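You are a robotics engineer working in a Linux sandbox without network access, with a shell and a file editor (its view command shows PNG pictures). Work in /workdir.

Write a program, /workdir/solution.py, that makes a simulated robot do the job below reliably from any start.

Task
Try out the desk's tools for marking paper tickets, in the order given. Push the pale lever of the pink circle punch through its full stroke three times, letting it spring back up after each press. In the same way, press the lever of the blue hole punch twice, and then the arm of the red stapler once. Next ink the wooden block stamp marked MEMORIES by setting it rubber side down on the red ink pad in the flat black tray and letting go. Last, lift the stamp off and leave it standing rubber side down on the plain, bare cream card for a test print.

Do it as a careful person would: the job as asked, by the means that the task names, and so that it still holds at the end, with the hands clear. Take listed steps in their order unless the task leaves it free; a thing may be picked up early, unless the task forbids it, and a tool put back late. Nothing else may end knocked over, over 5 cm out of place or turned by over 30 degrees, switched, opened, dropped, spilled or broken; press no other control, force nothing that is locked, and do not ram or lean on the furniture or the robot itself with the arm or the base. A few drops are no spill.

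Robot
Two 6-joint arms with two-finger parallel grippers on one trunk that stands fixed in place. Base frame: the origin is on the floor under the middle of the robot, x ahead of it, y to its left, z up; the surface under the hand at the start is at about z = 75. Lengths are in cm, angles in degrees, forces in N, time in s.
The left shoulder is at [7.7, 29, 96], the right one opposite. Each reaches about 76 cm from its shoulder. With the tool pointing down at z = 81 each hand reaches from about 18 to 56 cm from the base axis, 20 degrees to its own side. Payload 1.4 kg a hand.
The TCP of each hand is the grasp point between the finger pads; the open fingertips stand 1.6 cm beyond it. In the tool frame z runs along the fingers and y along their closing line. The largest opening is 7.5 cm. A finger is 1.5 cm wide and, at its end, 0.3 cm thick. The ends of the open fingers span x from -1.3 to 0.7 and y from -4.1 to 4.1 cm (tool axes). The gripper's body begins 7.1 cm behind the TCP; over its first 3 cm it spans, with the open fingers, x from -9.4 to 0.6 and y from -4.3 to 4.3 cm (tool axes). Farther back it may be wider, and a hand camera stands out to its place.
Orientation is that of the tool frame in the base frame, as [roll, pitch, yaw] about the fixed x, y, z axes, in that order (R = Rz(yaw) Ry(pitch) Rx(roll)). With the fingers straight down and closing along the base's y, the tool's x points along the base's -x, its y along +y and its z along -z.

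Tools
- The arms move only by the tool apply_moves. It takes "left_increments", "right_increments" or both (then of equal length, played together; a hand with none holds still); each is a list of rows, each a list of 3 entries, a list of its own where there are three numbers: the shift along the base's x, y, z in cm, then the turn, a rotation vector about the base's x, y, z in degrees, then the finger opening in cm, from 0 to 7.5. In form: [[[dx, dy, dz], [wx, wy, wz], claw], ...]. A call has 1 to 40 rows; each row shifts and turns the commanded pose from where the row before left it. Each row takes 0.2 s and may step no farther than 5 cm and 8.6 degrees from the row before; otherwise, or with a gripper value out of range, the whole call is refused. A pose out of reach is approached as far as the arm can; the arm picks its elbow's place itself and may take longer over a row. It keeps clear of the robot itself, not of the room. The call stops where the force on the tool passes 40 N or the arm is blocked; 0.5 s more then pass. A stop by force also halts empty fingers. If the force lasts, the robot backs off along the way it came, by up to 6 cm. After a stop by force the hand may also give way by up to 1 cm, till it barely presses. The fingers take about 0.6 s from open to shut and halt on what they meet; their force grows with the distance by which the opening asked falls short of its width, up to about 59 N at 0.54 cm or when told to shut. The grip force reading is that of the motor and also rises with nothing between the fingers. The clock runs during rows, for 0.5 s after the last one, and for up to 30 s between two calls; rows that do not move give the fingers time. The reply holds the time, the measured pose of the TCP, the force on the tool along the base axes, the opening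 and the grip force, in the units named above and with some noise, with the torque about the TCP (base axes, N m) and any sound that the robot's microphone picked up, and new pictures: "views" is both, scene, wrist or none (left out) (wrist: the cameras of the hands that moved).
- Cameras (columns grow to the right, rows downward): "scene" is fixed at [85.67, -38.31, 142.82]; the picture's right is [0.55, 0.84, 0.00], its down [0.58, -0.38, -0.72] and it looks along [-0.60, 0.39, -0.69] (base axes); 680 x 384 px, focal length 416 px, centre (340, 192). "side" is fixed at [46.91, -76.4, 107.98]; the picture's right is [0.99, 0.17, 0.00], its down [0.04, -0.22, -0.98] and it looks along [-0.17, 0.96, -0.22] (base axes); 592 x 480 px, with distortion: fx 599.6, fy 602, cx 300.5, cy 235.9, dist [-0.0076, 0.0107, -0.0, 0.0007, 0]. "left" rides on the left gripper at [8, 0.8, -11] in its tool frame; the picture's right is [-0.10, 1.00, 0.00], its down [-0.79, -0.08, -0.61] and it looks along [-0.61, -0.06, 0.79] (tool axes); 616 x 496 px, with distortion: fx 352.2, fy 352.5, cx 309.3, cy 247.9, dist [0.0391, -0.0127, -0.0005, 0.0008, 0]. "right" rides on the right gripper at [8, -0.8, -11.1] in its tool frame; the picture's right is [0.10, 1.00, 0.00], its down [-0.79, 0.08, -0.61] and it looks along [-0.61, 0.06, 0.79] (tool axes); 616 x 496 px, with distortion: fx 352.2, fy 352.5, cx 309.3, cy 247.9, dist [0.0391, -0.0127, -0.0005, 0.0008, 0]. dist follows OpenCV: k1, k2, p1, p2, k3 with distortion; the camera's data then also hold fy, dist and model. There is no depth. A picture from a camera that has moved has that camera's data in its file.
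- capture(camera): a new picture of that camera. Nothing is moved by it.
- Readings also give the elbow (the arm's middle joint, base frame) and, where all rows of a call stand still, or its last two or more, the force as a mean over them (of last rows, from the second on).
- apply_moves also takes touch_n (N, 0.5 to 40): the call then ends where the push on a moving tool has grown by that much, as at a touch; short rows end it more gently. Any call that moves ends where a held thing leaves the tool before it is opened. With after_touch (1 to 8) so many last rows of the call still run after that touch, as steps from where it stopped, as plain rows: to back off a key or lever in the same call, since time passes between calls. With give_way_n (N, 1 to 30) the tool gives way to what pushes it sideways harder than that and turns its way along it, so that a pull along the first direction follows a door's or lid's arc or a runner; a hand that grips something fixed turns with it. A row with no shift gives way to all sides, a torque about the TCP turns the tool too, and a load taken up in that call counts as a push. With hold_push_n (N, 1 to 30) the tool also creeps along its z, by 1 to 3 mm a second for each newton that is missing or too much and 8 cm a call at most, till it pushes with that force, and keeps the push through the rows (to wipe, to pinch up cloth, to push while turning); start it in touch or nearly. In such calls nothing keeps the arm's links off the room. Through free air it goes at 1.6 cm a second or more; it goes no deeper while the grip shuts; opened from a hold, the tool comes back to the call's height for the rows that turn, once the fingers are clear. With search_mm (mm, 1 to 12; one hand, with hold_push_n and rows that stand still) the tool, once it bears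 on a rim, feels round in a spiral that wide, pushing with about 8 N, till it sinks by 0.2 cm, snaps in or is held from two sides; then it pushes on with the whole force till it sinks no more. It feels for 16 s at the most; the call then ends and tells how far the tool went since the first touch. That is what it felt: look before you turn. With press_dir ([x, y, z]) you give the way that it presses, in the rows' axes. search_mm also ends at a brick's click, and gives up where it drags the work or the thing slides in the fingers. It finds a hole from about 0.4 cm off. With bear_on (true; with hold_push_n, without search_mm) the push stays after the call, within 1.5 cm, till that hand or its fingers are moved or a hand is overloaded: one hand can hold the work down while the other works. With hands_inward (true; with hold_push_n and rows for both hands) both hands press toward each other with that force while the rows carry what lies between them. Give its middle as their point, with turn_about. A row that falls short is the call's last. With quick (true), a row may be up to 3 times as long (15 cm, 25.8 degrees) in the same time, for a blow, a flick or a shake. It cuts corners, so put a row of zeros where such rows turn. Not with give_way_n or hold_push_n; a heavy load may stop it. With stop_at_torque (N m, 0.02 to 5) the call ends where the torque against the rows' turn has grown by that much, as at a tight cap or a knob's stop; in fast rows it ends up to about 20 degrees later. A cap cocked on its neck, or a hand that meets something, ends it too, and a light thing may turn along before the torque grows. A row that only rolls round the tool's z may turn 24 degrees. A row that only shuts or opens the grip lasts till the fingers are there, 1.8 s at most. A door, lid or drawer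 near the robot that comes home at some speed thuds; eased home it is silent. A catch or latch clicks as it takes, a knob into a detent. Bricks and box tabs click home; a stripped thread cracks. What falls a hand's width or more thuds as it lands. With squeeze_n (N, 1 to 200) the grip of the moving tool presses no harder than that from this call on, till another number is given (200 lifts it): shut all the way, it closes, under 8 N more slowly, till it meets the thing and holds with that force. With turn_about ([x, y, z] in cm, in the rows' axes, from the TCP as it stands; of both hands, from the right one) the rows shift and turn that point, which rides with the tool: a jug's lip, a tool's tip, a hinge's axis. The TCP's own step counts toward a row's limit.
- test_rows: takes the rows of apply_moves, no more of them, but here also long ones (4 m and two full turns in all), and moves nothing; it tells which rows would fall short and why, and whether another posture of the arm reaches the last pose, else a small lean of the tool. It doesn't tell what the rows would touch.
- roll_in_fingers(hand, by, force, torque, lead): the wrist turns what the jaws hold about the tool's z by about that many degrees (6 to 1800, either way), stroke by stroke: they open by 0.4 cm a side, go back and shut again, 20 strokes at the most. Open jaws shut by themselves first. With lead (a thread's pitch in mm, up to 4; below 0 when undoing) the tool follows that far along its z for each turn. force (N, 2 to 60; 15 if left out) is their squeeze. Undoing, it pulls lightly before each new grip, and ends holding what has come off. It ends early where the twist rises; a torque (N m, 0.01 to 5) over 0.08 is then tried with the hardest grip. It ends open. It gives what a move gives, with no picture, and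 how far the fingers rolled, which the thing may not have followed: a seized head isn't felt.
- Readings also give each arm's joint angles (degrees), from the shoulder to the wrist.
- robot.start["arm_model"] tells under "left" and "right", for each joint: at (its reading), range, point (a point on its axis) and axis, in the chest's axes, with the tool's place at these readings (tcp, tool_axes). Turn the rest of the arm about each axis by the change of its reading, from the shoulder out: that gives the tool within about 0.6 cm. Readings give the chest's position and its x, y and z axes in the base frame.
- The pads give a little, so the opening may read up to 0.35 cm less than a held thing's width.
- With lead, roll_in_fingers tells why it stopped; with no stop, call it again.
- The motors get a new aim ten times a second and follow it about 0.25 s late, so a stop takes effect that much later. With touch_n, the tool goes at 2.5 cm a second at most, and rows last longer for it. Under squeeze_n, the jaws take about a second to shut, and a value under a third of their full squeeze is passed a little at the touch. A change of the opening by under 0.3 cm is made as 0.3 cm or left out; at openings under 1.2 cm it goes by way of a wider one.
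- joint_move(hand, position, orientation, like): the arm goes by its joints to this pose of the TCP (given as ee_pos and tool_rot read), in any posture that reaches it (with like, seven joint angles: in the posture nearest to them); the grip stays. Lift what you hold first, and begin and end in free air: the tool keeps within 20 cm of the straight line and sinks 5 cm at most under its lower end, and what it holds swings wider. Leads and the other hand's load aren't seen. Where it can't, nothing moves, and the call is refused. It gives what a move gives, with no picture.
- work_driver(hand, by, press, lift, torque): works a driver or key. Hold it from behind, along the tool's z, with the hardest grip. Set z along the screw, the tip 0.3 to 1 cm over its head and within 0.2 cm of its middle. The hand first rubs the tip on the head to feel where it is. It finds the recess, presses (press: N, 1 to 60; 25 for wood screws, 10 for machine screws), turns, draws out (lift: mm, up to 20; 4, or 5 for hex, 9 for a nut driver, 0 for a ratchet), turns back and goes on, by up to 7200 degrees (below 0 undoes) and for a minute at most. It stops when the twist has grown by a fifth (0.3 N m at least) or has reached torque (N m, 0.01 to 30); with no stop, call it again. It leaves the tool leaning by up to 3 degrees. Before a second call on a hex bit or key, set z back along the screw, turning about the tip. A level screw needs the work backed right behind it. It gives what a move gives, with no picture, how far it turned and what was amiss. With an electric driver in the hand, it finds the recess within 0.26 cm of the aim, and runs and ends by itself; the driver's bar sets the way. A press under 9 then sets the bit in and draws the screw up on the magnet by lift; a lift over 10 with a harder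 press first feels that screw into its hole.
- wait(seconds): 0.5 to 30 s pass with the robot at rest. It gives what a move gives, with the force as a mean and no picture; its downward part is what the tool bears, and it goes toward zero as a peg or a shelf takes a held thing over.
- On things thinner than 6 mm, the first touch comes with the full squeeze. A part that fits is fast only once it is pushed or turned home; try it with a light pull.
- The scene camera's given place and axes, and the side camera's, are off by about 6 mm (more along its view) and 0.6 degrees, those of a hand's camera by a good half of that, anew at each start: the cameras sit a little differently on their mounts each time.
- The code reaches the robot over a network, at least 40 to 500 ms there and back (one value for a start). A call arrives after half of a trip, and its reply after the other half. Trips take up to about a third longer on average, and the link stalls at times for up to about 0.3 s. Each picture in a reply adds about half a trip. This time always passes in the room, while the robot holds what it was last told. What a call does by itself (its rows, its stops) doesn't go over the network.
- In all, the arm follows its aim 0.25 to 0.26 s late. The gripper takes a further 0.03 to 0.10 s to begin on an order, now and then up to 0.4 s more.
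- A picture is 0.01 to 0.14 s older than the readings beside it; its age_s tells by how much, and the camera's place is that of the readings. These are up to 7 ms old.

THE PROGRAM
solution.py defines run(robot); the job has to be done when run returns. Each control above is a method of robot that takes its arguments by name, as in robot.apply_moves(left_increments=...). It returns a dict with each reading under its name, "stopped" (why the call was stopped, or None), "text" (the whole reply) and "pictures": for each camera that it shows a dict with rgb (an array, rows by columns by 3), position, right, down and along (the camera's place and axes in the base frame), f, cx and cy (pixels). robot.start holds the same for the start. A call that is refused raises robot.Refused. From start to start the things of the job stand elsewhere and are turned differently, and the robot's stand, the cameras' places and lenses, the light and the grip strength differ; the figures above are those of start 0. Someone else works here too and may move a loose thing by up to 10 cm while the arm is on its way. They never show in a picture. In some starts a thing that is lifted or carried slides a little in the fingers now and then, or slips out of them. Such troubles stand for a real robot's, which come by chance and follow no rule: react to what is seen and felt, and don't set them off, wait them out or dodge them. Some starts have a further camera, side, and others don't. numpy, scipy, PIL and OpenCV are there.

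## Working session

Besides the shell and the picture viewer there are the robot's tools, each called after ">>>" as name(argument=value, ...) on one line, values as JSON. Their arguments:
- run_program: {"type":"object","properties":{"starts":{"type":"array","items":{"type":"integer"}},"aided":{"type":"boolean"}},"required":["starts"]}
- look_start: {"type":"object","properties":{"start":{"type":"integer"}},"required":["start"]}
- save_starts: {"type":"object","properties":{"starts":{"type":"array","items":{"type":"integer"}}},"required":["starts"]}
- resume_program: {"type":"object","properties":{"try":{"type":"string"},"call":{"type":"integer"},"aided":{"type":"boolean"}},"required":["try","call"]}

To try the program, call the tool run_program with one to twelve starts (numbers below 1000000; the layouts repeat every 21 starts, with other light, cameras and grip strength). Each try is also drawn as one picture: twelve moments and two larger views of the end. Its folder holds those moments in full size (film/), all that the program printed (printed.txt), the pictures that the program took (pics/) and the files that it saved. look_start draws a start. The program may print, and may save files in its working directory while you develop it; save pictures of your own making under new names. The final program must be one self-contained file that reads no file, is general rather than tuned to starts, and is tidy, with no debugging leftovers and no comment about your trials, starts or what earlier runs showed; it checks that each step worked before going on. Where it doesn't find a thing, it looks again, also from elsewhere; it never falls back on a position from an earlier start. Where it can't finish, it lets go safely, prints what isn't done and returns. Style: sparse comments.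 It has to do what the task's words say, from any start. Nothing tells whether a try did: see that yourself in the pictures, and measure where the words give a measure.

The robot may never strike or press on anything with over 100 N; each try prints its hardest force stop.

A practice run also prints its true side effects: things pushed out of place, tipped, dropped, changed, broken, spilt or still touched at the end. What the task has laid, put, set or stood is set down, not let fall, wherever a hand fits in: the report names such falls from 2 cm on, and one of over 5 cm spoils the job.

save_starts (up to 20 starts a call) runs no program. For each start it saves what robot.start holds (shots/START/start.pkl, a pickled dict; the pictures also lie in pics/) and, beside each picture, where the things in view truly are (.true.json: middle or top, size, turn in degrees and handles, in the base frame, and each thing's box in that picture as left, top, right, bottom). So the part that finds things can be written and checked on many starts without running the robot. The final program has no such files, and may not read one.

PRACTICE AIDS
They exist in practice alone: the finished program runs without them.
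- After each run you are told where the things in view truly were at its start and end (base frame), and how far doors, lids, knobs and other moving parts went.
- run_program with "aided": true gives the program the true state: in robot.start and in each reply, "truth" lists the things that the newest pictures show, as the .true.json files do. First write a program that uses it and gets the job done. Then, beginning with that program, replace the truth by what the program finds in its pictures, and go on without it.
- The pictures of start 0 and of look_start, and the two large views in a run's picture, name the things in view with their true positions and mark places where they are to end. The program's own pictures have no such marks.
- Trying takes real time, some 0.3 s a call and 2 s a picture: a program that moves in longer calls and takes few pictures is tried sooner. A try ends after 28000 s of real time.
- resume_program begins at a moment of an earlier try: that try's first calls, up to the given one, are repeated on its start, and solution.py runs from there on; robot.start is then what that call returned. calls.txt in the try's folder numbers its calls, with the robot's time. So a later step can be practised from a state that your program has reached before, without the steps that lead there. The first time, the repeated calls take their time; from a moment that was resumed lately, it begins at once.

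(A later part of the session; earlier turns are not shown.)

```bash
cd /workdir; cat solution.py | sed -n 1,420p
```

```text
"""Tries out the desk's punches and stapler, then inks the stamp and stands it on the card.

The fixed cameras tell roughly where things are. Before each touch the hand's camera fits a
model of the thing to its picture, which tells where the hand truly is beside it.
Lengths are in cm and forces in N; a pose is a place and a matrix of axes in the base frame.
"""
import copy
import itertools

import cv2
import numpy as np
from scipy.spatial.transform import Rotation

DESK = 75.0
UP = np.array([0.0, 0.0, 1.0])
LEVEL = np.eye(3)
WIDE = 7.5


class Mishap(Exception):
    """Something went wrong that another attempt may put right."""


# Geometry

def turn(rotvec):
    return Rotation.from_rotvec(rotvec).as_matrix()


def rotvec_of(matrix):
    return Rotation.from_matrix(matrix).as_rotvec()


def yawed(degrees):
    return turn(np.multiply.outer(np.radians(degrees), UP))


def pointing(heading, tilt):
    """Tool axes with the fingers leaning from straight down toward a heading, closing level."""
    lean = turn(np.multiply.outer(np.radians(tilt), [0.0, -1.0, 0.0]))
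    return yawed(heading) @ lean @ np.diag([-1.0, 1.0, -1.0])


def heading_of(vector):
    return np.degrees(np.arctan2(vector[..., 1], vector[..., 0]))


def leaning(axes):
    """The heading and tilt of tool axes."""
    return heading_of(axes[:, 1]) - 90, np.degrees(np.arctan2(-axes[2, 0], -axes[2, 2]))


def angle_between(axes, other):
    return np.degrees(np.linalg.norm(rotvec_of(axes @ other.T)))


def wrapped(degrees, period=360):
    return (degrees + period / 2) % period - period / 2


def ramp(x, zero, one):
    return np.clip((x - zero) / (one - zero), 0, 1)


def combinations(*choices):
    return np.array(list(itertools.product(*choices)), float).T


def mirrored(*points):
    return np.unique([(x, side * y, z) for x, y, z in points for side in (-1.0, 1.0)], axis=0)


def block(x0, x1, half, z0, z1, cut=0.0):
    """A box that is symmetric in y, with its upright edges cut off."""
    plan = [(x0, half - cut), (x0 + cut, half), (x1 - cut, half), (x1, half - cut)]
    return mirrored(*[(x, y, z) for x, y in plan for z in (z0, z1)])


# Models

class Shape:
    """Convex parts from the bottom up, each with its colour (None where it may look any way).

    patch is the middle, length and width of what shows of the main colour from above, lie the
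    turn (in degrees) that lays the shape down as it is looked for, and mark a second colour
    that has to show.
    """

    def __init__(self, name, colour, patch, parts, period=360, lie=(0, 0, 0), mark=None):
        self.name, self.colour, self.patch, self.parts, self.period = name, colour, patch, parts, period
        self.lie, self.mark = turn(np.radians(lie)), mark or colour
        self.boxes = [(points.min(0), points.max(0)) for _, points in parts]
        self.points = np.vstack([points for _, points in parts])

    def topped(self, points):
        return Shape(self.name, self.colour, self.patch, [*self.parts, (None, points)], self.period, mark=self.mark)


# The levers' free ends lie toward +x.
CIRCLE_PUNCH = Shape("circle punch", "pink", ((0.5, 0, 1.2), 14.0, 8.4), [
    ("pink", block(-7.33, 7.3, 4.15, 0, 1.15)),
    (None, block(-7.35, 1.2, 2.7, 1.2, 2.9)),
    (None, block(-5.3, 0.2, 1.6, 2.9, 5.0)),
    ("pink", block(-7.3, -5.3, 2.65, 3.0, 5.0)),
    ("pale", mirrored((-7.1, 1.8, 4.9), (-6.9, 1.8, 3.9), (3.45, 1.8, 7.4), (3.55, 1.8, 6.6))),
])
HOLE_PUNCH = Shape("hole punch", "blue", ((0.3, 0, 5.5), 9.0, 10.8), [
    ("dark", block(-5.15, 5.23, 5.7, 0, 1.6, 0.6)),
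    ("blue", block(-4.3, -0.3, 5.05, 1.6, 3.65, 0.25)),
    ("blue", mirrored((-3.1, 5.4, 3.8), (0.3, 5.3, 6.15), (0, 2.5, 6.4), (0.55, 5.3, 5.3))),
    ("blue", mirrored((0.3, 5.3, 6.15), (0, 2.5, 6.4), (0.55, 5.3, 5.3), (4.55, 5.45, 6.8),
                      (4.85, 2.5, 6.7), (4.3, 2.5, 7.2))),
])
STAPLER = Shape("stapler", "red", ((0, 0, 4.7), 14.0, 3.8), [
    ("dark", block(-7.45, 7.43, 1.9, 0, 0.6, 0.8)),
    (None, block(3.2, 6.6, 1.2, 0.6, 0.8)),
    (None, block(-6.8, -3.8, 1.3, 0.6, 2.8)),
    ("red", mirrored((-7.15, 1.7, 3.15), (-6.95, 1.25, 4.1), (0.7, 1.85, 4.9), (0.7, 0.9, 5.7),
                     (6.8, 0.7, 4.55), (6.3, 1.35, 5.6), (5.85, 1.7, 4.7))),
])
INK_PAD = Shape("ink pad", "red", ((0, 0, 1.55), 7.7, 4.9), [
    ("dark", block(-4.5, 4.5, 3.1, 0, 1.2, 0.3)),
    ("red", block(-3.82, 3.82, 2.4, 1.2, 1.6)),
], 180, mark="dark")
RUBBER = block(-2.8, 2.8, 1.3, 0, 0.3)
WOOD = np.vstack([block(-3.0, 3.0, 1.5, 0.55, 2.3, 0.2), block(-2.8, 2.8, 1.3, 0.35, 2.5)])
STAMP = Shape("stamp", "wood", ((0, 0, 1.7), 6.3, 3.6), [(None, RUBBER), ("wood", WOOD)], 180)
GLARING_STAMP = Shape("stamp", "tan", None, [(None, RUBBER), ("tan", WOOD), ("faded", block(-2.9, 2.9, 1.6, 2.4, 2.4))])
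FALLEN_STAMPS = [
    Shape("stamp", "wood", ((0, 0.5, 1.4), 6.3, 2.8), [("brick", RUBBER), ("wood", WOOD)], lie=(90, 0, 0)),
    Shape("stamp", "wood", ((-1.5, 0, 1.4), 4.0, 3.2), [("brick", RUBBER), ("wood", WOOD)], lie=(0, 90, 0)),
    Shape("stamp", "brick", ((0, 0, 0), 5.6, 2.6), [("brick", RUBBER), ("wood", WOOD)], 180, lie=(180, 0, 0)),
]
CARD = Shape("card", "cream", ((0, 0, 0), 10.5, 7.4), [("cream", block(-5.25, 5.25, 3.7, 0, 0))], 180)
THINGS = (CIRCLE_PUNCH, HOLE_PUNCH, STAPLER, INK_PAD, STAMP, CARD)

# Cuts through a finger in tool axes: z, how far it reaches toward -x, and its thickness.
FINGER = [(1.55, -0.3, 0.33), (0.2, -1.5, 0.56), (-1.0, -2.35, 0.8), (-4.3, -4.4, 2.17), (-5.8, -9.5, 2.65)]


def hand_shape(opening):
    parts = []
    for side in (-1, 1):
        cuts = [[(x, side * (opening / 2 + y), z) for x, y in ((0.5, 0), (0.5, thick), (far, 0), (far, 0.2))]
                for z, far, thick in FINGER]
        parts += [("dark", np.vstack(cuts[:3])), ("dark", np.vstack(cuts[2:4])), (None, np.vstack(cuts[3:]))]
    parts.append((None, block(-9.4, 0.7, max(opening / 2 + 2.6, 4.6), -10.0, -5.7)))
    return Shape("hand", "dark", None, parts)


# Vision

EXACT = (1e-5, 1e-3)


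def sample(image, uv):
    uv = np.asarray(uv, np.float32)
    return cv2.remap(image, uv[..., 0], uv[..., 1], cv2.INTER_LINEAR, borderValue=0)


def camera_pose(picture):
    axes = np.array([picture["right"], picture["down"], picture["along"]], float).T
    return np.array(picture["position"], float), Rotation.from_matrix(axes).as_matrix()


class View:
    """A picture whose camera may truly be turned about a pivot and shifted: its error."""

    def __init__(self, picture, pose=None, pivot=None, doubt=EXACT):
        self.rgb = np.asarray(picture["rgb"])
        self.size = np.array(self.rgb.shape[1::-1])
        self.place, self.axes = pose or camera_pose(picture)
        self.pivot = self.place if pivot is None else pivot
        self.doubt = np.repeat(doubt, 3)
        self.focal = np.array([picture["f"], picture.get("fy", picture["f"])])
        self.centre = np.array([picture["cx"], picture["cy"]])
        self.radial = np.array(picture.get("dist", (0, 0)), float)[:2]
        self.free = np.ones(self.rgb.shape[:2], np.uint8)
        self.colours = {}

    def project(self, points, error=None):
        if error is not None:
            points = (points - self.pivot - error[3:]) @ turn(error[:3]) + self.pivot
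        local = (points - self.place) @ self.axes
        xy = np.clip(local[..., :2] / np.maximum(local[..., 2:], 0.2), -20, 20)
        r2 = np.minimum((xy ** 2).sum(-1, keepdims=True), 1.5)
        return xy * (1 + self.radial[0] * r2 + self.radial[1] * r2 ** 2) * self.focal + self.centre

    def settle(self, error):
        """Takes an error as known."""
        rotation = turn(error[:3])
        self.place, self.axes = self.pivot + error[3:] + rotation @ (self.place - self.pivot), rotation @ self.axes
        self.doubt = np.repeat(EXACT, 3)

    def scale(self, place):
        return self.focal[0] / np.linalg.norm(place - self.place)

    def elevation(self, thing):
        """From how steep an angle the thing is seen."""
        ray = self.place - thing.middle
        return np.degrees(np.arcsin(ray[2] / np.linalg.norm(ray)))

    def hide(self, points, margin=4):
        hull = cv2.convexHull(np.round(self.project(points)).astype(np.int32))
        cv2.fillConvexPoly(self.free, hull, 0)
        cv2.polylines(self.free, [hull], True, 0, 2 * margin)

    def without(self, things):
        view = copy.copy(self)
        view.free = self.free.copy()
        for thing in things:
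            view.hide(thing.at(thing.shape.points), 1)
        return view

    def shows(self, thing):
        """What share of the thing's top is in the picture and not hidden."""
        low, high = thing.shape.boxes[-1]
        top = combinations(*np.linspace(low, high, 9).T[:2], high[2:]).T
        return sample(self.free, self.project(thing.at(top))[None]).mean()

    def colour(self, name):
        if not self.colours:
            self.colours.update(self._classify(*self._balanced()))
        return self.colours[name]

    def _balanced(self):
        """Log colour ratios and log brightness, measured against the white desk."""
        log = np.log(cv2.GaussianBlur(self.rgb.astype(np.float32), (0, 0), 0.8) + 4)
        chroma, light = log[..., [0, 2]] - log[..., [1]], log.max(-1)
        desk = combinations(np.arange(24, 75, 0.7), np.arange(-45, 55, 0.7), [DESK]).T
        uv = np.round(self.project(desk)).astype(int)
        uv = uv[((uv >= 0) & (uv < self.size)).all(1)]
        uv = uv[self.free[uv[:, 1], uv[:, 0]] > 0]
        if len(uv) < 100:
            uv = np.mgrid[0:self.size[0]:8, 0:self.size[1]:8].reshape(2, -1).T
        c, bright = cv2.blur(chroma, (5, 5))[uv[:, 1], uv[:, 0]], light[uv[:, 1], uv[:, 0]]
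        plain = (bright > np.percentile(bright, 75) - 0.5) & (np.abs(c).max(1) < 0.25)
        if plain.sum() > 20:
            c, bright, uv = c[plain], bright[plain], uv[plain]
        basis = np.c_[np.ones(len(uv)), uv / self.size - 0.5]
        cast = np.r_[[np.median(c, 0)], np.zeros((2, 2))]
        for width in (0.04, 0.03, 0.02, 0.02):
            w = np.exp(-((c - basis @ cast) ** 2).sum(1) / (2 * width ** 2)) + 1e-6
            cast = np.linalg.solve(basis.T * w @ basis + np.diag([0, 0.005, 0.005]) * w.sum(), basis.T * w @ c)
        cols, rows = np.meshgrid(*(np.arange(n) / n - 0.5 for n in self.size))
        chroma -= cast[0] + cols[..., None] * cast[1] + rows[..., None] * cast[2]
        return chroma, light - np.median(bright)

    @staticmethod
    def _classify(chroma, light):
        u, v = chroma[..., 0], chroma[..., 1]
        hue, strength = np.degrees(np.arctan2(v, u)), np.hypot(u, v)
        soft = cv2.GaussianBlur(chroma, (0, 0), 1.0)
        tint, off_tint = soft @ np.float32([0.5, -0.87]), np.abs(soft @ np.float32([0.87, 0.5]))
        lit = ramp(light, -1.7, -1.2)

        def band(middle, half, edge, weak, strong):
            return ramp(np.abs(hue - middle), half + edge, half - edge) * ramp(strength, weak, strong) * lit

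        colours = {
            "blue": band(122, 35, 10, 0.12, 0.35),
            "red": band(-3, 12, 4, 0.2, 0.55),
            "brick": band(-20, 12, 3, 0.25, 0.45) * ramp(strength, 0.95, 0.75),
            "pink": np.minimum(band(16, 10, 4, 0.15, 0.45) + band(-75, 15, 5, 0.35, 0.7), 1),
            "wood": band(-58, 19, 6, 0.09, 0.22) * ramp(strength, 0.95, 0.7),
            "tan": band(-58, 19, 6, 0.2, 0.42) * ramp(strength, 0.95, 0.7),
            "faded": ramp(strength, 0.42, 0.2),
            "cream": ramp(tint, 0.015, 0.075) * ramp(tint, 0.24, 0.16) * ramp(off_tint, 0.07, 0.035)
            * ramp(light, -0.8, -0.5),
            "dark": ramp(light, -0.45, -0.95) * ramp(strength, 0.45, 0.25),
            "pale": ramp(light, -0.95, -0.45) * ramp(strength, 0.3, 0.12),
            "white": ramp(light, -0.8, -0.5) * ramp(np.hypot(tint, off_tint), 0.08, 0.05),
        }
        return {name: share.astype(np.float32) for name, share in colours.items()}


class Thing:
    """A shape at a pose; its origin is the middle of its underside."""

    def __init__(self, shape, place, axes):
        self.shape, self.place, self.axes = shape, np.array(place, float), axes
        self.score, self.error = 0.0, np.zeros(6)

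    @property
    def yaw(self):
        return heading_of(self.axes[:, 0])

    @property
    def upright(self):
        return self.axes[2, 2] > 0.8

    @property
    def middle(self):
        return self.at(self.shape.points.mean(0))

    @property
    def level(self):
        return self.at(self.shape.points)[:, 2].min()

    def at(self, points):
        return np.asarray(points, float) @ self.axes.T + self.place

    def local(self, points):
        return (points - self.place) @ self.axes

    @property
    def pose(self):
        return self.place, self.axes

    def world(self, place, axes):
        return self.at(place), self.axes @ axes

    def own(self, place, axes):
        return self.local(place), self.axes.T @ axes

    def nudged(self, x, frame=LEVEL):
        return Thing(self.shape, self.place + frame @ x[3:6], turn(frame @ x[:3]) @ self.axes)

    def reversed(self):
        return Thing(self.shape, self.place, self.axes @ yawed(180))

    def distance(self, points):
        local = self.local(points)
        beyond = np.array([np.maximum(low - local, local - high) for low, high in self.shape.boxes])
        return (np.linalg.norm(np.maximum(beyond, 0), axis=-1) + np.minimum(beyond.max(-1), 0)).min(0)

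    def parts(self, view):
        """The parts from the farthest to the nearest."""
        return self.shape.parts[::-1] if self.local(view.place)[2] < 0 else self.shape.parts

    def drawn(self, view, error):
        """The parts' outlines in the picture, and an image that tells which part shows where."""
        label = np.full(view.free.shape, 255, np.uint8)
        outlines = []
        for k, (_, points) in enumerate(self.parts(view)):
            uv = view.project(self.at(points), error).astype(np.float32)
            ring = cv2.convexHull(uv, returnPoints=False)[:, 0]
            cv2.fillConvexPoly(label, np.round(uv[ring] * 8).astype(np.int32), k, shift=3)
            outlines.append((points[ring], uv[ring]))
        return outlines, label


def running(values):
    return np.pad(np.cumsum(values, 1), ((0, 0), (1, 0)))


def edges(thing, view, error, span):
    """Rows of: a point on the thing's outline, its normal, the edge found there, its contrast."""
    outlines, label = thing.drawn(view, error)
    names = [name for name, _ in thing.parts(view)]
    depth = int(np.clip(0.35 * view.scale(thing.place), 2, 5))
    steps, offsets = np.arange(-span - depth, span + depth) + 0.5, np.arange(-span, span + 1)
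    found = [np.zeros((0, 8))]
    for k, (points, uv) in enumerate(outlines):
        if names[k] is None or len(uv) < 3:
            continue
        along = np.roll(uv, -1, 0) - uv
        lengths = np.linalg.norm(along, axis=1) + 1e-3
        run = np.r_[0, np.cumsum(lengths)]
        marks = np.linspace(0, run[-1], int(np.clip(run[-1] / 3, 12, 120)), endpoint=False)
        i = np.searchsorted(run, marks, "right") - 1
        share = ((marks - run[i]) / lengths[i])[:, None]
        body = points[i] * (1 - share) + np.roll(points, -1, 0)[i] * share
        spot = view.project(thing.at(body), error)
        normal = np.c_[along[i, 1], -along[i, 0]] / lengths[i, None]
        shown = ((spot > 4) & (spot < view.size - 5)).all(1)
        body, spot, normal = body[shown], spot[shown], normal[shown]
        inner, outer = (label[tuple(np.round(spot + s * normal).astype(int).T[::-1])] for s in (-2, 2))
        for other in np.unique(outer[inner == k]):
            beyond = "desk" if other == 255 else names[other]
            if beyond in (None, names[k]) or k < other < 255 or beyond == "desk" and names[k] in ("pale", "faded"):
                continue
            pick = (inner == k) & (outer == other)
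            line = spot[pick, None] + steps[:, None] * normal[pick, None]
            profile = sample(view.colour(names[k]), line)
            if beyond != "desk":
                profile = (profile - sample(view.colour(beyond), line)) / 2
            total, blind = running(profile), running(sample(view.free, line) == 0)
            drop = (2 * total[:, depth:-depth] - total[:, :-2 * depth] - total[:, 2 * depth:]) / depth
            drop[blind[:, 2 * depth:] > blind[:, :-2 * depth]] = 0
            best = np.argmax(drop * (1 - 0.4 * (offsets / span) ** 2), 1)
            peak = drop[np.arange(len(best)), best]
            near = np.maximum(drop - 0.6 * peak[:, None], 0) * (np.abs(offsets - offsets[best, None]) <= depth)
            shift = near @ offsets / (near.sum(1) + 1e-9)
            rows = np.c_[body[pick], normal[pick], spot[pick] + shift[:, None] * normal[pick], peak]
            found.append(rows[peak > 0.25])
    return np.vstack(found)


def match(thing, view, error=None):
    """Up to 1, where the thing is in sight, has its colours and stands out from what is round it."""
    outlines, label = thing.drawn(view, error)
    inside = (label < 255).astype(np.uint8)
    x, y, w, h = cv2.boundingRect(inside)
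    if w * h < 20:
        return 0.0
    rim = int(np.clip(0.9 * view.scale(thing.place), 4, 16))
    box = np.s_[max(y - rim, 0):y + h + rim, max(x - rim, 0):x + w + rim]
    label, inside, free = label[box], inside[box], view.free[box] > 0
    gap = cv2.distanceTransform(1 - inside, cv2.DIST_L2, 3)
    ring = (gap > 1.5) & (gap <= rim) & free
    sums = {}
    for k, (name, _) in enumerate(thing.parts(view)):
        if name:
            values = view.colour(name)[box][(label == k) & free]
            sums[name] = sums.get(name, 0) + np.array([values.sum(), len(values)])
    main = thing.shape.colour
    if sums[main][1] < 12 or ring.sum() < 12:
        return 0.0
    weights = np.sqrt([count for _, count in sums.values()])
    means = {name: total / max(count, 1) for name, (total, count) in sums.items()}
    agree = min(weights @ list(means.values()) / weights.sum(), means[main] + 0.1, means[thing.shape.mark] + 0.2)
    whole = cv2.contourArea(cv2.convexHull(np.vstack([uv for _, uv in outlines])))
    in_sight = min(1.0, (inside * free).sum() / (0.5 * whole))
    return float((agree - view.colour(main)[box][ring].mean()) * in_sight)


# How far a pose may be off: turns about, and shifts along, the base's axes or those of the hand that grips.
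RESTING = np.array([1e-4, 1e-4, 1.0, 10.0, 10.0, 1e-3])
GRIPPED = np.array([0.03, 0.1, 0.03, 1.2, 0.1, 1.2])
```

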